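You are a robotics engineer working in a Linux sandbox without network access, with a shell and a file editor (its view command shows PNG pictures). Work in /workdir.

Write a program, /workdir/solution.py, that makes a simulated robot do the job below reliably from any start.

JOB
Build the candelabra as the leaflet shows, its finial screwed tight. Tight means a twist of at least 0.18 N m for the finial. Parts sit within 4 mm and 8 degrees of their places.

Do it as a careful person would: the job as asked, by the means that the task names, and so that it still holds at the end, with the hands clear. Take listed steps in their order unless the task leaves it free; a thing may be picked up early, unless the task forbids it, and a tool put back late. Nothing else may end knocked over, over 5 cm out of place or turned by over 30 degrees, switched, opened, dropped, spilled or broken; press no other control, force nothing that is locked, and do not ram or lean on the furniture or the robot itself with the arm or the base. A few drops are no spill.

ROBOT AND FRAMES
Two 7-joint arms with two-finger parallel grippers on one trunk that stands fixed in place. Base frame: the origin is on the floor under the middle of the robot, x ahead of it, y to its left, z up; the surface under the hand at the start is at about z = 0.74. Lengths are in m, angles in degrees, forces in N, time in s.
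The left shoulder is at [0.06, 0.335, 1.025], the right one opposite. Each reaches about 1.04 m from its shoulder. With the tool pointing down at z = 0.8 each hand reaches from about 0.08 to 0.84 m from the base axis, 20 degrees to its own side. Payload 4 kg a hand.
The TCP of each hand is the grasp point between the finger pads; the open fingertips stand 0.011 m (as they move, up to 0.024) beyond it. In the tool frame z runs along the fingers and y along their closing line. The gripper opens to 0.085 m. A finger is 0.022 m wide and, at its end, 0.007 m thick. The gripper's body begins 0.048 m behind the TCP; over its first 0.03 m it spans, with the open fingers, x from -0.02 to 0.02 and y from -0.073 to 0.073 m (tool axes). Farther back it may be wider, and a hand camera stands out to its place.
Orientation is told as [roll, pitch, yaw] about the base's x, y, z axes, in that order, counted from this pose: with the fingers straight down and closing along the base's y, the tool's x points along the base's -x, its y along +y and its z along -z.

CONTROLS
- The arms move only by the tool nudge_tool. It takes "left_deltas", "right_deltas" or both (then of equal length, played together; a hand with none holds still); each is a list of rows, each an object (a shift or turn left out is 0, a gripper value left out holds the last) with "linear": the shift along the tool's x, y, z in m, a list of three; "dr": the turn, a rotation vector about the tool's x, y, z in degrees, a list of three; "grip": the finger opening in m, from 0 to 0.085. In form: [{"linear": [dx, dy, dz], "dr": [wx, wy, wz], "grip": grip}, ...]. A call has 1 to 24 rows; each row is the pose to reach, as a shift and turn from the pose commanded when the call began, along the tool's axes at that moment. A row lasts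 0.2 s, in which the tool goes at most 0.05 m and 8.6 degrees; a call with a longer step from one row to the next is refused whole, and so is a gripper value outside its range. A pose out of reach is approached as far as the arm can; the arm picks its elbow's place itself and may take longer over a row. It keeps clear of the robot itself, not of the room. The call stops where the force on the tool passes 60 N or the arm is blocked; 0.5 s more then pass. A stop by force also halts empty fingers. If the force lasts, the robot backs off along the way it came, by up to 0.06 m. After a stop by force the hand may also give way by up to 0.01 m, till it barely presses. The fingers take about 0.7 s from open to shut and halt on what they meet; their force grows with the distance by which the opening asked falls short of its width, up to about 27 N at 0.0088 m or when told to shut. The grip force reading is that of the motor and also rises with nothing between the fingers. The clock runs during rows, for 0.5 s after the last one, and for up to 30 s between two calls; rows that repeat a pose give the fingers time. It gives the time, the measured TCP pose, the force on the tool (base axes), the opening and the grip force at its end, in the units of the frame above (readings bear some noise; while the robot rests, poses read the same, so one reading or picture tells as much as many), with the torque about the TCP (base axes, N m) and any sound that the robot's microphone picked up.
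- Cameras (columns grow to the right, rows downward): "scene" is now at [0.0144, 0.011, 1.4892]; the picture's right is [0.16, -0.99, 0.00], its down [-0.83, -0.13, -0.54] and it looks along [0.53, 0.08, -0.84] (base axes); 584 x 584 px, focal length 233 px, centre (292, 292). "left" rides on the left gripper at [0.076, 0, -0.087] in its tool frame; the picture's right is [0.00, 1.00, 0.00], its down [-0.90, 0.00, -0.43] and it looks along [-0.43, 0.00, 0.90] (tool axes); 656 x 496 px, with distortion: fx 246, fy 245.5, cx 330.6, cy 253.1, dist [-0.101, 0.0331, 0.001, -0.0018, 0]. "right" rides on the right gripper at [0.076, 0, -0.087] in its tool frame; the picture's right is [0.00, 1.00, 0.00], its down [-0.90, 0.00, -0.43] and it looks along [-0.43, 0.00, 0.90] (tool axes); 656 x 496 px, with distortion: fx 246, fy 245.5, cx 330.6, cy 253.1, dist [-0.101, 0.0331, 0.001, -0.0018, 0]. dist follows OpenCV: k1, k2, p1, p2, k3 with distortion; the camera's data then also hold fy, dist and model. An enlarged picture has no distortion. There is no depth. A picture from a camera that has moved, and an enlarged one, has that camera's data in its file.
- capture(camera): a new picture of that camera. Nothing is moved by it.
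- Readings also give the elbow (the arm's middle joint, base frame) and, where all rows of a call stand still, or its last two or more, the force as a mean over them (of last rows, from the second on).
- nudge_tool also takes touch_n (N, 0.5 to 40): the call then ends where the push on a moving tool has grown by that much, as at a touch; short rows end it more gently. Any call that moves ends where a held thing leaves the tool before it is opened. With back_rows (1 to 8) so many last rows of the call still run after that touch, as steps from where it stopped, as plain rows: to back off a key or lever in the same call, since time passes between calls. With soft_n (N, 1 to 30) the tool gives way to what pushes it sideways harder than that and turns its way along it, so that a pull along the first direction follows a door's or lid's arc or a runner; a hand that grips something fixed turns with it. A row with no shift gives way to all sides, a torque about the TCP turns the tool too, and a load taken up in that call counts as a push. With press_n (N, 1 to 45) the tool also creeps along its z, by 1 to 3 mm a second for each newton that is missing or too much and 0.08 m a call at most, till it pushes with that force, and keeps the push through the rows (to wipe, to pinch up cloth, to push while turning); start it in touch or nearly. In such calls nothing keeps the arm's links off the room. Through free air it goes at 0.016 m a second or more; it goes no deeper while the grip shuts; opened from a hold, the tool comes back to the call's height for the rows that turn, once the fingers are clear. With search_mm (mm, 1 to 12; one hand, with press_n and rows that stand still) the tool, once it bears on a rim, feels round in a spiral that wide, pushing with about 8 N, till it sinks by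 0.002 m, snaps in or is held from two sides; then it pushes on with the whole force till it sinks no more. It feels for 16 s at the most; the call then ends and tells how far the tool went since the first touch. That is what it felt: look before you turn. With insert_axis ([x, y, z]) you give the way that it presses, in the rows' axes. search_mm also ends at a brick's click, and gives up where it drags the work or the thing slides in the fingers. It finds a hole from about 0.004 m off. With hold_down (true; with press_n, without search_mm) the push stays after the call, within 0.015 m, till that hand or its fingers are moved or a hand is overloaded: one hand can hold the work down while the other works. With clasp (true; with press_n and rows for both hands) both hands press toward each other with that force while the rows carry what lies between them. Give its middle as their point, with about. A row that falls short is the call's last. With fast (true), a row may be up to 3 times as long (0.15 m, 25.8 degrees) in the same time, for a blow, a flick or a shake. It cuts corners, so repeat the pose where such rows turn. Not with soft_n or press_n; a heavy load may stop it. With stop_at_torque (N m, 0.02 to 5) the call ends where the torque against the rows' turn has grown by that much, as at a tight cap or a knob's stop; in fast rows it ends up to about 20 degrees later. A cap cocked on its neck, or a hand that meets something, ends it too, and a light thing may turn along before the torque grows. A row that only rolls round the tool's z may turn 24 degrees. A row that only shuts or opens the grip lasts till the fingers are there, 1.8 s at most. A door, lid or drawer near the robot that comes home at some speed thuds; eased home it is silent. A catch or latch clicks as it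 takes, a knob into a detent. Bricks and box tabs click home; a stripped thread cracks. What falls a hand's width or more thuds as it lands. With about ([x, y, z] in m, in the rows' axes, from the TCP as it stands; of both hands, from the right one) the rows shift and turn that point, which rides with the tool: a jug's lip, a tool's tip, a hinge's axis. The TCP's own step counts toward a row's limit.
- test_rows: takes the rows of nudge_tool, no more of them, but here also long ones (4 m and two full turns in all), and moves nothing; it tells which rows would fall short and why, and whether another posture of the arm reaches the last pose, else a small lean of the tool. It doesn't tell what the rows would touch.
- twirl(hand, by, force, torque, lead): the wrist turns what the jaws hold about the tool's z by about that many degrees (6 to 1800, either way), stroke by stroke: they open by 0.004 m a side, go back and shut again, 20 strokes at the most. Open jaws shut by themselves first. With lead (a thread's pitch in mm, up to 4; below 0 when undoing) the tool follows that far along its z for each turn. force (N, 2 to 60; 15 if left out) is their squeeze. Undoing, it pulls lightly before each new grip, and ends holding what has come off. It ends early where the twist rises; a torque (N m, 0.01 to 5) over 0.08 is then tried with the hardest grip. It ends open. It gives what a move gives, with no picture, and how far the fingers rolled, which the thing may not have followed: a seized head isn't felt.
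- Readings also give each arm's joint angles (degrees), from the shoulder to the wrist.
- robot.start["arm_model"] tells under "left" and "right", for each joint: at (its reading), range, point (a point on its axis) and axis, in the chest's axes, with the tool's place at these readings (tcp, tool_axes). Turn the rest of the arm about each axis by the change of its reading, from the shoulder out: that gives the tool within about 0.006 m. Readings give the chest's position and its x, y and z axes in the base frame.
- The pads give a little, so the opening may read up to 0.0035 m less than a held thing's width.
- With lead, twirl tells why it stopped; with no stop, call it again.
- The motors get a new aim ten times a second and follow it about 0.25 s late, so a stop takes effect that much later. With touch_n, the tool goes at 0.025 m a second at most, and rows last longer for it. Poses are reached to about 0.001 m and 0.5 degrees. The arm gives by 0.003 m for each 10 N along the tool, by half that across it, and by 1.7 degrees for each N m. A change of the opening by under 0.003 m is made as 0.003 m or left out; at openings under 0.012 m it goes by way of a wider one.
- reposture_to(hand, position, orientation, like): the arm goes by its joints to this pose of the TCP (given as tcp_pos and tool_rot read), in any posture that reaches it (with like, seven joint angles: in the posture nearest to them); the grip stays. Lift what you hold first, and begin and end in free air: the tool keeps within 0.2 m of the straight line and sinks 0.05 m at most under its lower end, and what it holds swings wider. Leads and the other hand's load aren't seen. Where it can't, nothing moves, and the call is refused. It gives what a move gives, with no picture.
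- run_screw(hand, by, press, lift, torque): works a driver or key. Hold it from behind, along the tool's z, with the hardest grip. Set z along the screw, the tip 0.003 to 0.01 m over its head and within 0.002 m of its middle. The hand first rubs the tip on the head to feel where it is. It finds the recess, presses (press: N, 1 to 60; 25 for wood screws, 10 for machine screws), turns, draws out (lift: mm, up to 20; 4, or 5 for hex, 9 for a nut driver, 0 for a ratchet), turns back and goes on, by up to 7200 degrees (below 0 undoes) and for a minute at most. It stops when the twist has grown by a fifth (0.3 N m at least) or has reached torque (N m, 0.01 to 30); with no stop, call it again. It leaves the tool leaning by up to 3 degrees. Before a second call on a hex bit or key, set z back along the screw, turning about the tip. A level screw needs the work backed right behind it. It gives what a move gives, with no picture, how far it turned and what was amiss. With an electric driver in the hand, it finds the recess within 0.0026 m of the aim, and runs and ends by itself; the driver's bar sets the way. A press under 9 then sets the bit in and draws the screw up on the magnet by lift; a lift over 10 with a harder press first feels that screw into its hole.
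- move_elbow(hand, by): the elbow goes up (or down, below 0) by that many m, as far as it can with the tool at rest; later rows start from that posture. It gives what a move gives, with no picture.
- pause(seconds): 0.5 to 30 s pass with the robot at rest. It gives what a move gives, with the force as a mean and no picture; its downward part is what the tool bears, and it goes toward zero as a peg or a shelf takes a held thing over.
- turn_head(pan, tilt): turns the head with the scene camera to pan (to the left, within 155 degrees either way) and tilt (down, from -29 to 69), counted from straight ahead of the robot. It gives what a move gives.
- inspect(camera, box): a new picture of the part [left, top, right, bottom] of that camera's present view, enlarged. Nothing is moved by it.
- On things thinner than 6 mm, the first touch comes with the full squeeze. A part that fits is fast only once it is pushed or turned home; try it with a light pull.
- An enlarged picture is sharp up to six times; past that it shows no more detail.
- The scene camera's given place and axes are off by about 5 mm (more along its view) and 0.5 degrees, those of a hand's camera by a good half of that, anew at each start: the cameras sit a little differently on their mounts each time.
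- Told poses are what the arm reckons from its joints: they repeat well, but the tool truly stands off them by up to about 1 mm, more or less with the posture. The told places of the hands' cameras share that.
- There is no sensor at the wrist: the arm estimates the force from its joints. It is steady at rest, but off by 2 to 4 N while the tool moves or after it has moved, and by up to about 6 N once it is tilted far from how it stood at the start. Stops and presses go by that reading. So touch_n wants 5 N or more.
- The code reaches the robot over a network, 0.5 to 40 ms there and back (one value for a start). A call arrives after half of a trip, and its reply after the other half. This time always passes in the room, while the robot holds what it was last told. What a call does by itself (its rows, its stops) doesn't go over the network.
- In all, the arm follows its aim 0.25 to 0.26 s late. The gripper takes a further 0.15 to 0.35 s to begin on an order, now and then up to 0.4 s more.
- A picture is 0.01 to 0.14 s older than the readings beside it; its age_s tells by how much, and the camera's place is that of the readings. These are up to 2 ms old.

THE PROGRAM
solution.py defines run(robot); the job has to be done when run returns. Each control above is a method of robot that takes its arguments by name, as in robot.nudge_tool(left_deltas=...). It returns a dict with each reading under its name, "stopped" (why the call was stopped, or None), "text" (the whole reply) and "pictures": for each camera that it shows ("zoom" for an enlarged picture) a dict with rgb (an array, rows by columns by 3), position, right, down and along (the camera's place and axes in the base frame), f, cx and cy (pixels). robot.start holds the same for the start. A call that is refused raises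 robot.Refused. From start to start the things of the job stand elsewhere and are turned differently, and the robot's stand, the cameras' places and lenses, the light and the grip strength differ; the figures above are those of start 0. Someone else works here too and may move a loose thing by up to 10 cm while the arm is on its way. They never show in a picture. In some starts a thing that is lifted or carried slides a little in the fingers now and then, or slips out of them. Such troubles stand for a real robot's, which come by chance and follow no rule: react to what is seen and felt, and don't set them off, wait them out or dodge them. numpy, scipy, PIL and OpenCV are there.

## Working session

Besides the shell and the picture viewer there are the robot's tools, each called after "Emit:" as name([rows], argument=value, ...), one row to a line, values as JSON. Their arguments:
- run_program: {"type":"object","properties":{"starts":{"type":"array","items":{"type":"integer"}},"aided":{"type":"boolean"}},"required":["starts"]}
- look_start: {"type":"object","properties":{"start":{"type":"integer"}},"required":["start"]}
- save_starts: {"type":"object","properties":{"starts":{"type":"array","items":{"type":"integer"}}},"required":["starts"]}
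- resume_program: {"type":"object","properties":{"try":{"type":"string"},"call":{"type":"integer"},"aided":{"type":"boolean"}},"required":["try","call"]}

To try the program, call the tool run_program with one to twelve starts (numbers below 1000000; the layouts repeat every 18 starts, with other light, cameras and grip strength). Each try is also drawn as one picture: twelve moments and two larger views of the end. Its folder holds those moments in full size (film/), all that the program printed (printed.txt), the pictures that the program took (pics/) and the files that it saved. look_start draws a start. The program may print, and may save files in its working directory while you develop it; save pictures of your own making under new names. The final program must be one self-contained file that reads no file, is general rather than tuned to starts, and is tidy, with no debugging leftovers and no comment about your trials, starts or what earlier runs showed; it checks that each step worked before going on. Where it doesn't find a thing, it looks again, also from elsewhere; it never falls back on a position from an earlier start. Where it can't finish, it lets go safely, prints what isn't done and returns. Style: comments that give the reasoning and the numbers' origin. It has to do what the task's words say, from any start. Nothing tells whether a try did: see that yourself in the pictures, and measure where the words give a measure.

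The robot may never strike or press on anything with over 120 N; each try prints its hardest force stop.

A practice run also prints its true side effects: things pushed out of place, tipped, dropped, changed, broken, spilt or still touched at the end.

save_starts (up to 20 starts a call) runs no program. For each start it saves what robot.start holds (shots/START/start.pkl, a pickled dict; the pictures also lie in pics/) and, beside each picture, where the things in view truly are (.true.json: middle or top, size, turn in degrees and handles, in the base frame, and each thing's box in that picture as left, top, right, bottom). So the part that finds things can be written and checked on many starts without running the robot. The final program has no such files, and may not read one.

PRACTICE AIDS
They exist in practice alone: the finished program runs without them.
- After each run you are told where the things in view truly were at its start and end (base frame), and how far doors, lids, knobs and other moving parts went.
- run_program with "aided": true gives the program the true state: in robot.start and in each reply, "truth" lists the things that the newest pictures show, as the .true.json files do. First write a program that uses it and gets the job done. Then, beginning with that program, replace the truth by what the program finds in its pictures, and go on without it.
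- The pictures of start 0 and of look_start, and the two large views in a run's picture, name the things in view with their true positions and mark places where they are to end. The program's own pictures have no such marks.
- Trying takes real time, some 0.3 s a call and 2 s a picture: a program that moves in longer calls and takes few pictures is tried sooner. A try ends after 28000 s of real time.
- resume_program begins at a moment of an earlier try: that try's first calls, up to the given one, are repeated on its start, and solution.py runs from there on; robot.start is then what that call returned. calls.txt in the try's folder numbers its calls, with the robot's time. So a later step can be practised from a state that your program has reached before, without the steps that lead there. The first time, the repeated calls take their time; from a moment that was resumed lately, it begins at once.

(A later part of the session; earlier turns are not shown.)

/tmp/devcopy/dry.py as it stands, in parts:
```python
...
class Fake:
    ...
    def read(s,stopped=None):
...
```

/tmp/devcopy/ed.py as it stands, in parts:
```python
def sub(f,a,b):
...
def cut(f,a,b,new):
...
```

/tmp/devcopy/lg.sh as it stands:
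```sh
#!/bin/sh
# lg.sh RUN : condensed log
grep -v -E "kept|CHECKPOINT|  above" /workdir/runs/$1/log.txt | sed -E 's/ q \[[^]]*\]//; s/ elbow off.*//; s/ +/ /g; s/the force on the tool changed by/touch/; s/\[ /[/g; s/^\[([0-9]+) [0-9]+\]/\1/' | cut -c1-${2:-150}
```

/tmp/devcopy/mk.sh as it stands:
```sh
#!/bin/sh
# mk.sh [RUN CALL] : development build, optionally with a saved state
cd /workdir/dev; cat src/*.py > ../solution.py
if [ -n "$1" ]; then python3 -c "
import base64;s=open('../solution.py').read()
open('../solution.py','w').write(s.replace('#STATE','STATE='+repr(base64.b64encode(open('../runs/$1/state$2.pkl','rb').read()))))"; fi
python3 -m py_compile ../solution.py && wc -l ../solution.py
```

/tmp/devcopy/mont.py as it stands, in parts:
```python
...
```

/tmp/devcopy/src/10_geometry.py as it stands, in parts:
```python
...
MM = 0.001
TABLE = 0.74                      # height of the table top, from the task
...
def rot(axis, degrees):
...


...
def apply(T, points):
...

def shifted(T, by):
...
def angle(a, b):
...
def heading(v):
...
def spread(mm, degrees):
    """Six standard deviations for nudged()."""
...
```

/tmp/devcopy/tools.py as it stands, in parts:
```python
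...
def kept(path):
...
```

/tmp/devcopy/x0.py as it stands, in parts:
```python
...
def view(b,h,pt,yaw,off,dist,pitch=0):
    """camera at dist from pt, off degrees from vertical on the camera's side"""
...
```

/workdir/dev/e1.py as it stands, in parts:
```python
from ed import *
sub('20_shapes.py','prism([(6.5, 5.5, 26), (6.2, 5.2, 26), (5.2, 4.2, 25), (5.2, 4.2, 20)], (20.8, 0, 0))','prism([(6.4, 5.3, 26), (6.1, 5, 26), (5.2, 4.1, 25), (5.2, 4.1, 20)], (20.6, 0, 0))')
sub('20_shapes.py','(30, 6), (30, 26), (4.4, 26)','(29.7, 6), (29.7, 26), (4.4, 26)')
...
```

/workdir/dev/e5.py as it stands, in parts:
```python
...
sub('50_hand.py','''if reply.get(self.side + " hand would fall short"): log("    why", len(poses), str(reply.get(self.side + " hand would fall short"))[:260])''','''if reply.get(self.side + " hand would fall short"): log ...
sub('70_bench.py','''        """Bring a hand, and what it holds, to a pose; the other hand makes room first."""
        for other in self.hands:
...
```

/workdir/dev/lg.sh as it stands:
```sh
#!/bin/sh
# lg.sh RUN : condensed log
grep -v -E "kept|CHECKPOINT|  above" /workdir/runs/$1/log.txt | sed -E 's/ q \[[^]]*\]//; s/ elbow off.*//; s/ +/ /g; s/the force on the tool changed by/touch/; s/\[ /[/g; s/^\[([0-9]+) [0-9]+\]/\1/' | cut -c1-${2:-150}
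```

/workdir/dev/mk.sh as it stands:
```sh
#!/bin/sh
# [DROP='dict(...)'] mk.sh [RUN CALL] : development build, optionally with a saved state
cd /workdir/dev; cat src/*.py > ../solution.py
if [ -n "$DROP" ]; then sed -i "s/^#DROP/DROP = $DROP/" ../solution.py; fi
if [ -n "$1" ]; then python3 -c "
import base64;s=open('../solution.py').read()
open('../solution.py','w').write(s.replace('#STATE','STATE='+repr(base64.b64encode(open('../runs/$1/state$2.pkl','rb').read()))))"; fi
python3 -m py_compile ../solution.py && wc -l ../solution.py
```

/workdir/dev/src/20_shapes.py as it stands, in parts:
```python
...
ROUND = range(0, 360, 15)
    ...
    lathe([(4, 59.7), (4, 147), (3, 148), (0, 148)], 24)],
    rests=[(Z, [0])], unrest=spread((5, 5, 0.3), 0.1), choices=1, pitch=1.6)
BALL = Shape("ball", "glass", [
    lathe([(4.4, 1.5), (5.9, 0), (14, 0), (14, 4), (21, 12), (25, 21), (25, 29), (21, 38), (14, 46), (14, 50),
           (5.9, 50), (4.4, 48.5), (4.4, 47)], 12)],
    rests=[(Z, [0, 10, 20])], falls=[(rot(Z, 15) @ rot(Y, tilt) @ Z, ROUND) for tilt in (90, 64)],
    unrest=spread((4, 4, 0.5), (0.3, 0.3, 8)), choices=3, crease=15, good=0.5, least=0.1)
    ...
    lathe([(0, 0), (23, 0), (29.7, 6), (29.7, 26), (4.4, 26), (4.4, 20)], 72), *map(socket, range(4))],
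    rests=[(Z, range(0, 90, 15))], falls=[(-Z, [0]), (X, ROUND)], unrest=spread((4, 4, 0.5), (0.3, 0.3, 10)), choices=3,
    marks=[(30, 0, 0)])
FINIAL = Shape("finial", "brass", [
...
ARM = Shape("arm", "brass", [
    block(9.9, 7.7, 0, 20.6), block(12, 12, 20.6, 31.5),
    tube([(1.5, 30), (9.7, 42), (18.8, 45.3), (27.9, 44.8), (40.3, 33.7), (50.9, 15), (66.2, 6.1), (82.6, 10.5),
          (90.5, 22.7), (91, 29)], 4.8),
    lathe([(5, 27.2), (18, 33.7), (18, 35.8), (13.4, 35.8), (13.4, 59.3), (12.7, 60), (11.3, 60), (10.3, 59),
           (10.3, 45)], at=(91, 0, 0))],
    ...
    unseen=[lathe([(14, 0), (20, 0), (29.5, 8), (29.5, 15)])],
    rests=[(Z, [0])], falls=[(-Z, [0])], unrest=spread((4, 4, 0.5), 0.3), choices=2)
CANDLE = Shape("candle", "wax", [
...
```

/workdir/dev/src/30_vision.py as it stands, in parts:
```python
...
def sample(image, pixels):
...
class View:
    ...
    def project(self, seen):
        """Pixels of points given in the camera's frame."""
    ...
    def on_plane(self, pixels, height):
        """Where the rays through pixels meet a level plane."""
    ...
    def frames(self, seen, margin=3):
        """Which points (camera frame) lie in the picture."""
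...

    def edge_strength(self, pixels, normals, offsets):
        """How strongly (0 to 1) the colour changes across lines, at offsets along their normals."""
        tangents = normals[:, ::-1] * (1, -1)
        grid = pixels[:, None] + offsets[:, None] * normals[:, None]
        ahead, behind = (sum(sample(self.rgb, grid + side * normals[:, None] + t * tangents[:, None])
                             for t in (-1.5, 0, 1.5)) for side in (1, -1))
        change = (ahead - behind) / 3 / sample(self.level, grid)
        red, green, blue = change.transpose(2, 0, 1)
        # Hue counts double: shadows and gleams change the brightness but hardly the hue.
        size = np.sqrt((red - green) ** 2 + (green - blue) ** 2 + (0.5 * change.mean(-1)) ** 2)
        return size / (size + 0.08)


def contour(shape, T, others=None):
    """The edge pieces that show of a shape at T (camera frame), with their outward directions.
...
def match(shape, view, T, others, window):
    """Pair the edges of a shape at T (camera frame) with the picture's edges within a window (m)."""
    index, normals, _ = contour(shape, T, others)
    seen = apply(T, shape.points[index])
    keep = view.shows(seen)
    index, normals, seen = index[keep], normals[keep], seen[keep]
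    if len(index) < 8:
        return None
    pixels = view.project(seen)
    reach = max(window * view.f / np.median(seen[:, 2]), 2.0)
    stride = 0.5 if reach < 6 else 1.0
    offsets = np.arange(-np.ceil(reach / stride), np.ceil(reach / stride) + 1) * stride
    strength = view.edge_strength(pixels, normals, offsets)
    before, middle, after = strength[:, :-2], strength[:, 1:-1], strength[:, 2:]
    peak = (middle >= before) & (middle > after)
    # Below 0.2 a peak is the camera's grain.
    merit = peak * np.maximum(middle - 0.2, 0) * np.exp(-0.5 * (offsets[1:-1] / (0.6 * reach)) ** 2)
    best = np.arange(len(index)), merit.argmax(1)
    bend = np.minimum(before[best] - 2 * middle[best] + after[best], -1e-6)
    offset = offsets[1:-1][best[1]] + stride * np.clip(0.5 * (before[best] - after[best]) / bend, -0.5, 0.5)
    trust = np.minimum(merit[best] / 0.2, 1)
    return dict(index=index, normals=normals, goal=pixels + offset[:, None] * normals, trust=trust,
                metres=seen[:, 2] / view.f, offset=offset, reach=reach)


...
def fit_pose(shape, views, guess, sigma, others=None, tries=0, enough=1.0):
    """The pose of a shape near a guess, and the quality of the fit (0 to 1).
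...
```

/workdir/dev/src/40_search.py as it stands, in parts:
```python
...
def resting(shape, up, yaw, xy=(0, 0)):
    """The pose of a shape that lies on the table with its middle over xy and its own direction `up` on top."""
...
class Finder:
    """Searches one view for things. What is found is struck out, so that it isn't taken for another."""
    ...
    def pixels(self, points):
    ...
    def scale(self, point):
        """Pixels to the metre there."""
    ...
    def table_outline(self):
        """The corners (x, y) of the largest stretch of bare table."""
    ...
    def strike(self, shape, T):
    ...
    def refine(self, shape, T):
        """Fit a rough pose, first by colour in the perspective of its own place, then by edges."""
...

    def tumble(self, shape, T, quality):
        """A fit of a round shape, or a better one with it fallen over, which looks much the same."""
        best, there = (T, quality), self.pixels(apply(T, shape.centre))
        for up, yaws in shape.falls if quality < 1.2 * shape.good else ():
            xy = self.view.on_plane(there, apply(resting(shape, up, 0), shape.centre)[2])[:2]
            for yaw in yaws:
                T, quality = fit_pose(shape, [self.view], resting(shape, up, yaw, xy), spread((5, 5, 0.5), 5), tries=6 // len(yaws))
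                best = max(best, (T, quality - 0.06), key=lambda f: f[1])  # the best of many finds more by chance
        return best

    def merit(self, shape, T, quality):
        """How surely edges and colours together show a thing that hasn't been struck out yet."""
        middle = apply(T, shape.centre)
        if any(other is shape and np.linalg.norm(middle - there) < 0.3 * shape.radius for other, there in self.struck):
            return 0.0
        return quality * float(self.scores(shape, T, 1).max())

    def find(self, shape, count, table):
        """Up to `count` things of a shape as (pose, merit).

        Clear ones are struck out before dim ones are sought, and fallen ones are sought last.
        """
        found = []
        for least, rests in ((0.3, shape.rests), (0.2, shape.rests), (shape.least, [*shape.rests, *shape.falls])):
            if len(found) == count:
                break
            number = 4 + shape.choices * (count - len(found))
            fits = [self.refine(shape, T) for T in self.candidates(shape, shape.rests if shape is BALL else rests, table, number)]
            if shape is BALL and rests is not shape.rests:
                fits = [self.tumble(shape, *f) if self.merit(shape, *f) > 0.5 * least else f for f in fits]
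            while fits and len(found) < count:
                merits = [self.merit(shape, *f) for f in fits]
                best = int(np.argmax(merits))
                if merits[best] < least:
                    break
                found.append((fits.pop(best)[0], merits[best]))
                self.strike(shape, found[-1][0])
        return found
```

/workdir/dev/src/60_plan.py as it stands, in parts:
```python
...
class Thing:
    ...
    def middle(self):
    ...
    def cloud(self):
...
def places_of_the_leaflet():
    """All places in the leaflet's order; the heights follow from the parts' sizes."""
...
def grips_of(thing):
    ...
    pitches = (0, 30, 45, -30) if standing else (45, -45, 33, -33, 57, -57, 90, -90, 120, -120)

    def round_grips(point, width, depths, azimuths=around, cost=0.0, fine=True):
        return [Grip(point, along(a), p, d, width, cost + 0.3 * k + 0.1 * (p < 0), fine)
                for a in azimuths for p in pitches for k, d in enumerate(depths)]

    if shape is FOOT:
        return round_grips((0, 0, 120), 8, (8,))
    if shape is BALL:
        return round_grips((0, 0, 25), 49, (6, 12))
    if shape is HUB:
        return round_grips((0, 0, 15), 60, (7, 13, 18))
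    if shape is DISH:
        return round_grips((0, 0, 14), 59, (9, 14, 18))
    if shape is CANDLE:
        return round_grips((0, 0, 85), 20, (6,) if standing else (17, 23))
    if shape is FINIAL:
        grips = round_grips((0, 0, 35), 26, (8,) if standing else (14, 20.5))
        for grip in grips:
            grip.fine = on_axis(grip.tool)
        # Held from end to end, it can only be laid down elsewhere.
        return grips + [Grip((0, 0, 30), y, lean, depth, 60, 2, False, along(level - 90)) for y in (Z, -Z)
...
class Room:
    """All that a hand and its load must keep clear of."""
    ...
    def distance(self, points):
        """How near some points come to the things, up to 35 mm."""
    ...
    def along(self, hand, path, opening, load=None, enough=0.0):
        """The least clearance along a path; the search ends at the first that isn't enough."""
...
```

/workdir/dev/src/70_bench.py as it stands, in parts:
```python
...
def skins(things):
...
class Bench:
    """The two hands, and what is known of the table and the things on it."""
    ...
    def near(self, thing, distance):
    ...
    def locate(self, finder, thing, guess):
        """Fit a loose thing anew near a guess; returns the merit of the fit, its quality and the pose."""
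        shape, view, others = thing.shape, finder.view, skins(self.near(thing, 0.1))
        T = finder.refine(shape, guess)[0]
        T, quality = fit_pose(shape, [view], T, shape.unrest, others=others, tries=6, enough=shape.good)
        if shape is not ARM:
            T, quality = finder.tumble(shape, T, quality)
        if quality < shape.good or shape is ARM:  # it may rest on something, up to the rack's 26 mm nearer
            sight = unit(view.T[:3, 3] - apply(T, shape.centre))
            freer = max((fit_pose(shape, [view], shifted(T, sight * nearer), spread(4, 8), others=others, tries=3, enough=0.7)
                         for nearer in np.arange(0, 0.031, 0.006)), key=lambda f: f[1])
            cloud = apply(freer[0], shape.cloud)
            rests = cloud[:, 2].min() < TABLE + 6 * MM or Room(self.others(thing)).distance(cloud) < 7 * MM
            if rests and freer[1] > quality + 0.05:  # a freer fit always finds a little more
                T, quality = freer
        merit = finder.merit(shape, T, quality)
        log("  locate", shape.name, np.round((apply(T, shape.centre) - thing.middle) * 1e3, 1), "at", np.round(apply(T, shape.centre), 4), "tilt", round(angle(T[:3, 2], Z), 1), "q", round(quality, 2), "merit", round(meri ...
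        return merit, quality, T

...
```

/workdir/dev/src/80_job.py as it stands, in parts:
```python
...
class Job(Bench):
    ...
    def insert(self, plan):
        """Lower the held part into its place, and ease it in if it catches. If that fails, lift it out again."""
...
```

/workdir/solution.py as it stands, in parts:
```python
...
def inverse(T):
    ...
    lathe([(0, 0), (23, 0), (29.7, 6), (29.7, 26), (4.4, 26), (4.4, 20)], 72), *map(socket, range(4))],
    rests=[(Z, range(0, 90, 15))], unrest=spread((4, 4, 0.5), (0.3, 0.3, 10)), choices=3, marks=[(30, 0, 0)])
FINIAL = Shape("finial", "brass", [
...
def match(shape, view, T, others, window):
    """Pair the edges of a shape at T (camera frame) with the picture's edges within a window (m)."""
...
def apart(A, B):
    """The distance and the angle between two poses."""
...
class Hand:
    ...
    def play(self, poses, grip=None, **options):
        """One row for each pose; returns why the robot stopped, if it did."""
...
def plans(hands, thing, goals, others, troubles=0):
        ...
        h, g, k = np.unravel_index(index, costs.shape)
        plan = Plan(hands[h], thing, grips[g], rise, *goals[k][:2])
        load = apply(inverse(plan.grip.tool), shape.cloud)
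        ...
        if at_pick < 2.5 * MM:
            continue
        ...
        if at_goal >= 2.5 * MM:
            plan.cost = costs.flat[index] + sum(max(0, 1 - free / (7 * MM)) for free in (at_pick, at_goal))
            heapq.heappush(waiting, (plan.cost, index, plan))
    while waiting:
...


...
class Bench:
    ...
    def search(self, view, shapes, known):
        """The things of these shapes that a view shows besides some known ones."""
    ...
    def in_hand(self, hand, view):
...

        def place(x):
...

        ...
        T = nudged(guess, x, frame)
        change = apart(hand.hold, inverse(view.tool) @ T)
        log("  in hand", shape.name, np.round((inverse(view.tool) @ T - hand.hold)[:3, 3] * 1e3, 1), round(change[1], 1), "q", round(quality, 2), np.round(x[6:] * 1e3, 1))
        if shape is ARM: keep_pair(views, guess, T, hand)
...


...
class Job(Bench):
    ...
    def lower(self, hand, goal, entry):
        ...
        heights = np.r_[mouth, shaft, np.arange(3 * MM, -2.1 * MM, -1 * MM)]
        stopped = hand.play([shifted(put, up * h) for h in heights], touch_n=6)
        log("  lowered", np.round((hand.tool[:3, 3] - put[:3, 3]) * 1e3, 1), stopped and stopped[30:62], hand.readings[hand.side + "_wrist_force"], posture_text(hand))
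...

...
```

```bash
cd /workdir; cat > /tmp/lb.py <<'E'
import sys; sys.path.insert(0,'/workdir/dev')
import tools
from tools import *
files=['030_start41/k010','031_start52/k010','036_start5/k014','021_start35/k010','031_start47/k010','020_start30/k012','034_start3/k010','031_start48/k012','034_start2/k015','034_start2/k046','034_start7/k078','036_start10/k014','036_start10/k015','034_start7/k014'][int(sys.argv[1])::2]
tools.log=lambda *a:None
def ridges(v):
    g=np.indices(v.rgb.shape[:2])[::-1].transpose(1,2,0).astype('f4')
    out=[]
    for a in range(0,180,15):
        n=along(a)[:2]; t=n[::-1]*(1,-1)
        ahead,behind=(sum(sample(v.rgb,g+side*n+k*t) for k in (-1.5,0,1.5)) for side in (1,-1))
        ch=(ahead-behind)/3/v.level; r,gg,b=ch.transpose(2,0,1)
        s=np.sqrt((r-gg)**2+(gg-b)**2+(.5*ch.mean(-1))**2); s=s/(s+.08)
        out.append(s-cv2.GaussianBlur(s,(0,0),3))
    return np.pad(out,((0,0),(200,200),(200,200)))
def scan(F,R,shape,T,metres):
    C=F.seen_from@T; i,n,_=contour(shape,C); s=apply(C,shape.points[i]); k=F.view.frames(s)
    p=np.round(F.view.project(s[k])).astype(int)+200; b=np.round(np.degrees(np.arctan2(n[k,1],n[k,0]))/15).astype(int)%12
    mid=apply(T,shape.centre); r=int(metres*F.scale(mid))
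    sc=sum(R[bb,v-r:v+r+1,u-r:u+r+1]*l for (u,v),bb,l in zip(p,b,shape.lengths[i][k]))/shape.lengths[i].sum()
    _,score,_,best=cv2.minMaxLoc(sc)
    return score,shifted(T,F.view.on_plane(F.pixels(mid)+np.array(best)-r,mid[2])-mid)
for f in files:
    v,items,things=kept(f'/workdir/runs/{f}_look_ball.pkl')
    b=Bench.__new__(Bench); b.things=things; b.hands=[]; b.places=places_of_the_leaflet()
    ball=[t for t in things if t.shape is BALL][0]
    F=Finder(v); t=time.time()
    T=F.refine(BALL,ball.T)[0]
    others=skins(b.near(ball,.1))
    fs=[fit_pose(BALL,[v],s,BALL.unrest,others=others,tries=30,enough=.5) for s in (T,ball.T)]
    print(f,[(round(q,2),np.round((x-ball.T)[:2,3]*1e3,1).tolist()) for x,q in fs],'%.0fs'%(time.time()-t)); t=time.time()
    R=ridges(v)
    for nm,rests in (('up',[(Z,range(0,30,5))]),('fall',[(u,range(0,360,8)) for u,_ in BALL.falls])):
        sc=sorted([scan(F,R,BALL,resting(BALL,up,yaw,ball.middle[:2]),.015) for up,ys in rests for yaw in ys],key=lambda f:-f[0])[:3]
        fs=[(s,*fit_pose(BALL,[v],x,spread(1,2),others=others)) for s,x in sc]
        print('     ',nm,[(round(s,3),round(q,2),round(angle(x[:3,2],Z)),np.round((apply(x,BALL.centre)-ball.middle)[:2]*1e3,1).tolist()) for s,x,q in fs],'%.1fs'%(time.time()-t))
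E
(OMP_NUM_THREADS=1 python3 /tmp/lb.py 0 > /tmp/lb0.txt 2>&1 & OMP_NUM_THREADS=1 python3 /tmp/lb.py 1 > /tmp/lb1.txt 2>&1; wait); cat /tmp/lb0.txt /tmp/lb1.txt
```

```text
030_start41/k010 [(0.61, [2.8, -1.7]), (0.61, [2.9, -1.7])] 1s
      up [(0.142, 0.61, 0, [2.9, -1.7]), (0.115, 0.61, 0, [2.9, -1.7]), (0.114, 0.61, 0, [2.9, -1.7])] 0.7s
      fall [(0.055, 0.29, 90, [3.1, -2.9]), (0.054, 0.28, 65, [3.3, -2.8]), (0.052, 0.29, 65, [3.2, -3.2])] 1.6s
036_start5/k014 [(0.57, [-3.5, -5.9]), (0.57, [-3.4, -5.9])] 2s
      up [(0.107, 0.57, 0, [-3.4, -6.0]), (0.105, 0.57, 0, [-3.4, -6.0]), (0.092, 0.45, 0, [-3.3, -6.2])] 0.7s
      fall [(0.051, 0.34, 90, [-3.1, -6.5]), (0.049, 0.27, 64, [-3.4, -6.2]), (0.049, 0.29, 65, [-3.2, -6.5])] 1.6s
031_start47/k010 [(0.47, [1.3, 2.2]), (0.46, [1.3, 2.1])] 4s
      up [(0.092, 0.47, 0, [1.3, 2.2]), (0.071, 0.46, 0, [1.3, 2.1]), (0.069, 0.4, 0, [1.2, 2.1])] 0.7s
      fall [(0.051, 0.28, 62, [0.6, 0.2]), (0.05, 0.3, 89, [0.7, 0.1]), (0.043, 0.26, 88, [-0.1, 0.9])] 1.6s
034_start3/k010 [(0.51, [3.2, 1.0]), (0.63, [3.1, 1.0])] 1s
      up [(0.101, 0.63, 0, [3.1, 1.0]), (0.097, 0.63, 0, [3.1, 1.0]), (0.087, 0.46, 0, [3.1, 1.1])] 0.7s
      fall [(0.05, 0.3, 90, [1.3, 0.3]), (0.048, 0.3, 65, [2.1, 0.8]), (0.048, 0.3, 89, [1.7, 1.3])] 1.5s
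034_start2/k015 [(0.29, [1.6, -2.8]), (0.31, [-3.3, -3.3])] 4s
      up [(0.038, 0.32, 1, [-0.1, -6.3]), (0.037, 0.3, 2, [-2.0, -4.9]), (0.037, 0.33, 3, [-2.2, -3.7])] 0.6s
      fall [(0.071, 0.47, 90, [-0.7, -4.6]), (0.066, 0.47, 90, [-0.7, -4.5]), (0.058, 0.32, 64, [-3.5, -5.3])] 1.3s
034_start7/k078 [(0.3, [-2.2, 0.2]), (0.3, [-2.2, 0.0])] 4s
      up [(0.044, 0.31, 2, [-2.5, 0.3]), (0.037, 0.31, 2, [-2.3, -0.1]), (0.037, 0.32, 2, [-2.4, -1.1])] 0.7s
      fall [(0.095, 0.65, 66, [-2.4, 0.1]), (0.057, 0.35, 64, [-2.5, 0.2]), (0.053, 0.65, 66, [-2.4, 0.1])] 1.6s
036_start10/k015 [(0.4, [-0.3, -0.4]), (0.39, [-1.4, -1.2])] 3s
      up [(0.045, 0.34, 2, [-1.5, -0.9]), (0.042, 0.34, 2, [-1.4, -0.8]), (0.04, 0.3, 3, [-1.3, -3.0])] 0.6s
      fall [(0.065, 0.41, 66, [-1.1, -0.4]), (0.062, 0.36, 65, [-2.3, -0.0]), (0.06, 0.39, 66, [-1.7, -0.1])] 1.5s
031_start52/k010 [(0.17, [-1.7, -0.1]), (0.66, [-0.7, -4.9])] 2s
      up [(0.122, 0.66, 0, [-0.7, -5.0]), (0.121, 0.66, 0, [-0.7, -5.0]), (0.108, 0.66, 0, [-0.7, -5.0])] 0.8s
      fall [(0.059, 0.31, 89, [-0.7, -5.5]), (0.056, 0.29, 90, [0.4, -6.8]), (0.055, 0.29, 91, [-0.3, -6.1])] 1.7s
021_start35/k010 [(0.37, [3.6, -2.7]), (0.37, [3.5, -2.8])] 3s
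      up [(0.076, 0.37, 1, [3.6, -2.8]), (0.058, 0.22, 1, [3.6, -2.7]), (0.056, 0.37, 1, [3.6, -2.7])] 0.6s
      fall [(0.037, 0.2, 63, [2.9, -3.0]), (0.034, 0.21, 90, [2.7, 0.2]), (0.033, 0.2, 64, [3.3, -2.9])] 1.4s
020_start30/k012 [(0.44, [-0.5, -1.5]), (0.44, [-0.5, -1.5])] 3s
      up [(0.092, 0.44, 0, [-0.5, -1.4]), (0.064, 0.3, 1, [-0.8, -1.6]), (0.062, 0.32, 1, [-0.4, -1.6])] 0.6s
      fall [(0.04, 0.23, 64, [-2.1, -0.4]), (0.039, 0.24, 64, [-1.6, -0.9]), (0.038, 0.23, 63, [-1.8, -0.7])] 1.4s
031_start48/k012 [(0.46, [1.5, -1.8]), (0.46, [1.5, -1.9])] 3s
      up [(0.09, 0.46, 1, [1.5, -1.9]), (0.053, 0.46, 1, [1.5, -1.9]), (0.052, 0.47, 1, [1.5, -1.9])] 0.6s
      fall [(0.04, 0.24, 64, [0.7, -1.6]), (0.038, 0.22, 64, [0.6, -1.0]), (0.038, 0.23, 63, [-0.1, -1.5])] 1.2s
034_start2/k046 [(0.33, [4.6, -1.5]), (0.33, [4.6, -1.6])] 3s
      up [(0.033, 0.28, 1, [3.2, 2.3]), (0.029, 0.23, 1, [5.8, -4.8]), (0.029, 0.28, 1, [3.1, 1.6])] 0.6s
      fall [(0.098, 0.59, 90, [3.1, 1.7]), (0.065, 0.59, 90, [3.1, 1.7]), (0.06, 0.59, 90, [3.2, 1.7])] 1.3s
036_start10/k014 [(0.29, [-6.1, 0.9]), (0.27, [-6.1, 2.2])] 3s
      up [(0.037, 0.3, 2, [-2.9, -2.2]), (0.036, 0.3, 2, [-7.7, -3.8]), (0.035, 0.31, 2, [-4.6, -0.1])] 0.6s
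      fall [(0.059, 0.41, 65, [-5.1, -0.7]), (0.05, 0.32, 63, [-5.1, -0.8]), (0.049, 0.31, 65, [-4.9, -0.3])] 1.5s
034_start7/k014 [(0.41, [3.0, 0.7]), (0.66, [3.0, 1.5])] 2s
      up [(0.108, 0.66, 0, [3.0, 1.5]), (0.106, 0.66, 0, [3.0, 1.5]), (0.104, 0.53, 1, [2.6, 1.4])] 0.8s
      fall [(0.057, 0.37, 90, [1.8, 0.6]), (0.056, 0.35, 64, [0.9, 0.5]), (0.053, 0.35, 90, [1.4, -0.3])] 1.6s
```

```bash
cd /workdir/dev; cp -r src /tmp/src_before8; cat > /tmp/e.py <<'E'
from ed import *
cut('30_vision.py','    def edge_strength(','        change = (ahead','''    def edge_strength(self, grid, normals):
        """How strongly (0 to 1) the colour changes along normals, at a grid of pixels."""
        tangents = normals[..., ::-1] * (1, -1)
        ahead, behind = (sum(sample(self.rgb, grid + side * normals + t * tangents) for t in (-1.5, 0, 1.5))
                         for side in (1, -1))
''')
sub('30_vision.py','view.edge_strength(pixels, normals, offsets)','view.edge_strength(pixels[:, None] + offsets[:, None] * normals[:, None], normals[:, None])')
cut('40_search.py','    def tumble(','    def merit(','''    def scan(self, shape, T, others=None):
        """The best fit within 15 mm of T in any resting pose, by edges alone.

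        Among the ball's many facets a fit from a rough pose gets stuck, so each shift is tried.
        """
        view, middle = self.view, apply(T, shape.centre)
        there = self.pixels(middle)
        reach, half = (int(metres * self.scale(middle)) + 1 for metres in (0.015, 0.015 + 2 * shape.radius))
        corner = np.round(there).astype(int) - half
        grid = corner + np.indices((2 * half + 1,) * 2)[::-1].transpose(1, 2, 0)
        strengths = (view.edge_strength(grid, along(degrees)[:2]) for degrees in range(0, 180, 15))
        ridges = [s - cv2.GaussianBlur(s, (0, 0), 3) for s in strengths]
        found = []
        for up, yaws in (*shape.rests, *shape.falls):
            height = apply(resting(shape, up, 0), shape.centre)[2]
            start = view.on_plane(there, height)
            for T in (resting(shape, up, yaw, start) for yaw in yaws):
                index, normals, _ = contour(shape, self.seen_from @ T)
                firsts = np.round(self.pixels(apply(T, shape.points[index]))).astype(int) - corner - reach
                directions = np.round(heading(normals.T) / 15).astype(int) % 12
                total = sum(ridges[k][v:v + 2 * reach + 1, u:u + 2 * reach + 1] * length
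                            for (u, v), k, length in zip(np.clip(firsts, 0, 2 * (half - reach)), directions, shape.lengths[index]))
                _, score, _, best = cv2.minMaxLoc(total / shape.lengths[index].sum())
                found.append((score, shifted(T, view.on_plane(there + best - reach, height) - start)))
        return max((fit_pose(shape, [view], T, spread(1, 2), others=others) for _, T in heapq.nlargest(3, found, lambda f: f[0])),
                   key=lambda f: f[1])

''')
sub('40_search.py','''self.tumble(shape, *f) if self.merit(shape, *f) > 0.5 * least else f for f in fits]''','''self.scan(shape, f[0]) if self.merit(shape, *f) > 0.5 * least else f for f in fits]''')
sub('20_shapes.py','rests=[(Z, [0, 10, 20])], falls=[(rot(Z, 15) @ rot(Y, tilt) @ Z, ROUND) for tilt in (90, 64)],','rests=[(Z, range(0, 30, 6))], falls=[(rot(Z, 15) @ rot(Y, tilt) @ Z, range(0, 360, 8)) for tilt in (90, 64)],')
sub('20_shapes.py','''rests=[(Z, range(0, 90, 15))], falls=[(-Z, [0]), (X, ROUND)], unrest=spread((4, 4, 0.5), (0.3, 0.3, 10)), choices=3,
    marks=[(30, 0, 0)])''','''rests=[(Z, range(0, 90, 15))], unrest=spread((4, 4, 0.5), (0.3, 0.3, 10)), choices=3, marks=[(30, 0, 0)])''')
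sub('20_shapes.py','rests=[(Z, [0])], falls=[(-Z, [0])], unrest','rests=[(Z, [0])], unrest')
sub('70_bench.py','''        T = finder.refine(shape, guess)[0]
        T, quality = fit_pose(shape, [view], T, shape.unrest, others=others, tries=6, enough=shape.good)
        if shape is not ARM:
            T, quality = finder.tumble(shape, T, quality)
        if quality < shape.good or shape is ARM:''','''        if shape is BALL:
            T, quality = finder.scan(shape, guess, others)
        else:
            T = finder.refine(shape, guess)[0]
            T, quality = fit_pose(shape, [view], T, shape.unrest, others=others, tries=6, enough=shape.good)
        if quality < shape.good or shape is ARM:''')
sub('70_bench.py','''            rests = cloud[:, 2].min() < TABLE + 6 * MM or Room(self.others(thing)).distance(cloud) < 7 * MM
''','''            lowest = cloud[:, 2].min() - TABLE
            rests = lowest > -6 * MM and (lowest < 6 * MM or Room(self.others(thing)).distance(cloud) < 7 * MM)
''')
E
PYTHONPATH=.:$PYTHONPATH python3 /tmp/e.py; cd /workdir; cat > /tmp/lb.py <<'E'
import sys; sys.path.insert(0,'/workdir/dev')
import tools
from tools import *
files=sorted(glob.glob('/workdir/runs/*/k*look_ball.pkl'))[int(sys.argv[1])::2]
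tools.log=lambda *a:None
for f in files:
    v,items,things=kept(f)
    b=Bench.__new__(Bench); b.things=things; b.hands=[]; b.places=places_of_the_leaflet()
    ball=[t for t in things if t.shape is BALL][0]
    F=Finder(v); t=time.time()
    m,q,T2=b.locate(F,ball,ball.T)
    print(f.split('runs/')[1][:-14], 'prior',round(ball.tilt), 'q %.2f m %.2f tilt %.0f z %.1f'%(q,m,angle(T2[:3,2],Z),apply(T2,BALL.centre)[2]*1e3), 'd %.1f'%(np.linalg.norm(apply(T2,BALL.centre)-apply(items[0][1],BALL.centre))*1e3), '%.0fs'%(time.time()-t),flush=True)
E
(OMP_NUM_THREADS=1 python3 /tmp/lb.py 0 > /tmp/lb0.txt 2>&1 & OMP_NUM_THREADS=1 python3 /tmp/lb.py 1 > /tmp/lb1.txt 2>&1; wait); cat /tmp/lb0.txt /tmp/lb1.txt | sort | awk '{ if ($5<0.47 || $9>2 || $13>2) print }' | grep -v 034_start2; cat /tmp/lb?.txt | wc -l;  grep 034_start2 /tmp/lb?.txt | awk '{printf "%s/%s ", $5,$9}'
```

```text
018_start21/k010 prior 0 q 0.14 m 0.01 tilt 66 z 764.2 d 61.0 3s
020_start25/k010 prior 0 q 0.05 m 0.00 tilt 88 z 765.4 d 11.1 3s
020_start30/k012 prior 0 q 0.44 m 0.25 tilt 0 z 765.1 d 0.1 2s
021_start35/k010 prior 0 q 0.37 m 0.18 tilt 1 z 765.3 d 0.2 2s
023_start35/k010 prior 0 q 0.38 m 0.18 tilt 1 z 765.1 d 0.1 2s
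031_start48/k012 prior 0 q 0.46 m 0.25 tilt 1 z 765.5 d 0.2 2s
034_start7/k077 prior 0 q 0.66 m 0.28 tilt 66 z 764.7 d 2.1 1s
034_start7/k078 prior 0 q 0.65 m 0.35 tilt 66 z 764.6 d 4.8 1s
034_start7/k079 prior 5 q 0.65 m 0.29 tilt 66 z 764.9 d 2.0 1s
034_start7/k083 prior 5 q 0.65 m 0.26 tilt 66 z 765.1 d 1.7 3s
034_start7/k084 prior 5 q 0.50 m 0.15 tilt 66 z 764.1 d 3.3 1s
035_start7/k014 prior 67 q 0.59 m 0.31 tilt 66 z 764.8 d 0.1 2s
036_start10/k014 prior 101 q 0.41 m 0.20 tilt 65 z 764.6 d 0.9 2s
036_start10/k015 prior 65 q 0.41 m 0.14 tilt 66 z 764.1 d 0.3 2s
036_start6/k014 prior 68 q 0.66 m 0.30 tilt 66 z 765.0 d 0.8 1s
036_start6/k019 prior 68 q 0.58 m 0.24 tilt 67 z 764.2 d 0.1 1s
99
0.50/1 0.47/90 0.64/90 0.61/90 0.61/90 0.59/90 0.50/66 0.61/67 0.57/90 0.56/90 0.60/90 0.57/90 0.60/90 0.61/66 0.69/67 
```

```bash
cd /workdir; cat > /tmp/hb.py <<'E'
import sys; sys.path.insert(0,'/workdir/dev')
import tools
from tools import *
import re
files=[]
for r in sorted(glob.glob('/workdir/runs/03[0-6]_start*')):
    ks=sorted(glob.glob(r+'/k*.pkl'))
    for i,k in enumerate(ks):
        if k.endswith('head.pkl'):
            nxt=[x for x in ks[i+1:i+14] if x.endswith(('look_ball.pkl','head.pkl'))]
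            if nxt and nxt[0].endswith('ball.pkl'): files.append((k,nxt[0]))
tools.log=lambda *a:None
for f,n in files[int(sys.argv[1])::2]:
    v,_,_=kept(f); v2,items,things=kept(n)
    b=Bench.__new__(Bench); b.things=things; b.hands=[]; b.places=places_of_the_leaflet(); b.table=Finder(v).table_outline()
    ball=[t for t in things if t.shape is BALL][0]
    true=Finder(v2).scan(BALL,items[0][1])[0]
    F=Finder(v,b.table); t=time.time()
    for o in b.others(ball): F.strike(o.shape,o.T)
    r=F.find(BALL,1,b.table)
    print(f.split('runs/')[1][:-9],'true tilt',round(angle(true[:3,2],Z)),[('tilt %.0f m %.2f d %.0f'%(angle(T[:3,2],Z),m,np.linalg.norm(apply(T,BALL.centre)-apply(true,BALL.centre))*1e3)) for T,m in r],'%.0fs'%(time.time()-t),flush=True)
E
(OMP_NUM_THREADS=1 python3 /tmp/hb.py 0 > /tmp/lb0.txt 2>&1 & OMP_NUM_THREADS=1 python3 /tmp/hb.py 1 > /tmp/lb1.txt 2>&1; wait); cat /tmp/lb0.txt /tmp/lb1.txt | sort | tr -d "[]'" | sed 's/true tilt/T/; s/_start/_/' | paste - - 
```

```text
030_38/k002 T 0 tilt 0 m 0.24 d 14 1s	030_40/k012 T 1 tilt 0 m 0.25 d 2 1s
030_41/k001 T 0 tilt 0 m 0.26 d 9 1s	030_42/k001 T 0 tilt 0 m 0.30 d 11 1s
030_43/k001 T 0 tilt 0 m 0.28 d 5 1s	030_44/k001 T 0 tilt 0 m 0.26 d 2 1s
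030_45/k006 T 0 tilt 0 m 0.31 d 1 1s	030_46/k001 T 0 tilt 0 m 0.27 d 9 1s
031_45/k001 T 0 tilt 0 m 0.25 d 1 1s	031_47/k001 T 0 tilt 0 m 0.25 d 3 1s
031_48/k001 T 1 tilt 0 m 0.25 d 9 1s	031_49/k001 T 0 tilt 0 m 0.27 d 9 1s
031_50/k001 T 1 tilt 0 m 0.27 d 8 1s	031_51/k001 T 0 tilt 0 m 0.25 d 3 1s
031_52/k001 T 0 tilt 0 m 0.18 d 8 2s	031_53/k001 T 1 tilt 0 m 0.29 d 2 1s
034_2/k001 T 1 tilt 0 m 0.26 d 14 1s	034_2/k011 T 91 tilt 90 m 0.20 d 2 4s
034_2/k016 T 90 tilt 91 m 0.16 d 2 4s	034_2/k020 T 90 tilt 90 m 0.16 d 2 4s
034_2/k025 T 90 tilt 89 m 0.16 d 2 4s	034_2/k031 T 90 tilt 91 m 0.19 d 2 3s
034_2/k036 T 90 tilt 91 m 0.19 d 2 3s	034_2/k041 T 90 tilt 91 m 0.18 d 2 3s
034_2/k052 T 66 tilt 67 m 0.17 d 2 2s	034_2/k056 T 67 tilt 66 m 0.14 d 4 6s
034_2/k060 T 67 tilt 65 m 0.16 d 4 4s	034_3/k001 T 0 tilt 0 m 0.26 d 5 1s
034_50/k001 T 1 tilt 0 m 0.26 d 8 1s	034_7/k001 T 0 tilt 0 m 0.34 d 8 0s
034_7/k011 T 0 tilt 0 m 0.36 d 3 1s	034_7/k015 T 0 tilt 0 m 0.37 d 2 0s
034_7/k020 T 0 tilt 0 m 0.36 d 2 1s	034_7/k025 T 0 tilt 0 m 0.37 d 2 1s
034_7/k030 T 0 tilt 0 m 0.37 d 2 0s	034_7/k035 T 0 tilt 0 m 0.37 d 2 1s
034_7/k040 T 0 tilt 0 m 0.37 d 2 0s	034_7/k045 T 0 tilt 0 m 0.37 d 2 1s
034_7/k050 T 0 tilt 0 m 0.37 d 2 1s	034_7/k055 T 0 tilt 0 m 0.37 d 2 0s
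034_7/k060 T 0 tilt 0 m 0.37 d 2 1s	034_7/k065 T 0 tilt 0 m 0.37 d 2 1s
034_7/k070 T 0 tilt 0 m 0.33 d 2 1s	034_7/k074 T 66 tilt 66 m 0.19 d 2 4s
034_7/k080 T 66 tilt 67 m 0.12 d 1 3s	035_2/k001 T 0 tilt 0 m 0.23 d 13 1s
035_3/k001 T 0 tilt 0 m 0.26 d 5 1s	035_50/k001 T 0 tilt 0 m 0.27 d 8 1s
035_7/k001 T 0 tilt 0 m 0.34 d 8 1s	035_7/k011 T 66 tilt 67 m 0.21 d 3 3s
036_10/k001 T 0 tilt 0 m 0.24 d 7 1s	036_10/k011 T 65 tilt 64 m 0.15 d 2 2s
036_11/k001 T 0 tilt 0 m 0.21 d 12 1s	036_11/k011 T 0 tilt 0 m 0.21 d 3 1s
036_5/k001 T 0 tilt 1 m 0.19 d 10 3s	036_5/k011 T 0 tilt 0 m 0.23 d 6 2s
036_6/k001 T 0 tilt 0 m 0.31 d 8 0s	036_6/k011 T 66 tilt 67 m 0.26 d 6 4s
036_6/k015 T 67  2s	
```

```bash
cd /workdir; dev/lg.sh 036_start10 130 | sed -n 25,75p | grep -v -E "found|seated|foot still"
```

```text
118 LANDED ball [([0.583, 0.03, 0.765], 114)]
128 correcting [2.5 -1.5 -2.9] 0.3
134 base foot [-0.1 0.7 0. ] 0.0 at [0.4912 -0.0326 0.74 ] q 0.74
159 plan ball left tilt 11 11 roll 47 87 open 0.067 0.067 cost 2.18 to [0.605 0.096 0.77 ] False rise 0.008
168 locate ball [-3.9 0.6 3.1] at [0.5851 0.0312 0.7671] tilt 58.7 q 0.35 merit 0.17
168 locate ball [-4.6 -0.3 1.3] at [0.5843 0.0302 0.7653] tilt 65.3 q 0.43 merit 0.2
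168 plan ball left tilt 8 57 roll -24 -135 open 0.058 0.067 cost 1.51 to [0.491 -0.033 0.8 ] True rise 0.008
184 locate ball [-2.2 0. -2.4] at [0.5822 0.0303 0.7629] tilt 66.9 q 0.47 merit 0.13
184 locate ball [-1.1 -0.5 -0.9] at [0.5833 0.0298 0.7644] tilt 66.5 q 0.42 merit 0.14
184 plan ball left tilt 10 57 roll -23 -133 open 0.058 0.067 cost 1.58 to [0.491 -0.033 0.8 ] True rise 0.008
199 gripped 0.0496 roll -23
206 in hand ball [0.6 -0.1 0.4] 1.5 q 0.46 [0. 0. 0.]
206 base foot [-1. -1.9 0. ] 0.0 at [0.4902 -0.0344 0.74 ] q 0.22
206 TROUBLE the foot isn't where it was
208 ELBOW roll -124
210 to roll -124
235 base foot [0.2 -0.2 0. ] 0.0 at [0.4914 -0.0328 0.74 ] q 0.73
257 DROP ball from [0.358 0.736 1.04 ] tilt 57
260 miss [-340.8 282. 242.2] 100.6 roll -30
260 TROUBLE the left hand didn't arrive: the held thing left the tool
262 ELBOW roll -29
264 to roll -29
267 LANDED ball [([-0.407, 0.282, 0.025], 90)]
282 base foot [-0.2 0.2 0. ] 0.0 at [0.4912 -0.0326 0.74 ] q 0.73
```

```bash
cd /workdir/dev; cat > src/00_head.py <<'E'
"""Builds the candelabra of the leaflet: on the foot the ball, the hub and the finial, screwed tight;
then four arms, four dishes and four candles.

There is no depth, so everything is found by fitting known shapes to pictures: first by colour in the
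head camera's view of the whole table, then by edges from just above, before each grip. For each
part a hand and a grip are planned that reach both the part and its place without touching anything;
where there is none, the part is first stood on a free spot. Above the place one picture shows both
the held part and what it goes on, so the cameras' errors cancel. The part is lowered by touch, let
go and looked at. After any trouble the hands draw back, the table and the candelabra are looked over
anew, and the work goes on from what is really there.
"""
E
cat > final.py <<'E'
"""Builds /workdir/solution.py without the development lines."""
import glob,re,ast,subprocess
src=''.join(open(f).read() for f in sorted(glob.glob('/workdir/dev/src/*.py')) if '95_' not in f)
dev=re.compile(r'^\s*((if|for) .*: )?(log|keep|keep_pair|checkpoint)\(')
s=''.join(l for l in src.splitlines(True) if not dev.match(l))
for a,b in [('        change = apart(hand.hold, inverse(view.tool) @ T)\n',''),
            ('        stopped = hand.play([shifted(put, up * h)','        hand.play([shifted(put, up * h)'),
            ('plan.cost = costs','cost = costs'),('(plan.cost, index','(cost, index')]:
    assert s.count(a)==1,a; s=s.replace(a,b)
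assert not re.search(r'(?<![.\w])(log|keep|keep_pair|checkpoint|posture_text)\(',s)
ast.parse(s); open('/workdir/solution.py','w').write(s)
print(len(s.splitlines()),'lines; longest',max(map(len,s.splitlines())))
E
python3 final.py; python3 -m pyflakes ../solution.py 2>&1 | head; awk 'length>125' ../solution.py | wc -l; ./mk.sh; grep -n "^DROP" ../solution.py
```

```text
2128 lines; longest 137
python3.13: No module named pyflakes
16
2265 ../solution.py
2239:DROP = {}
```

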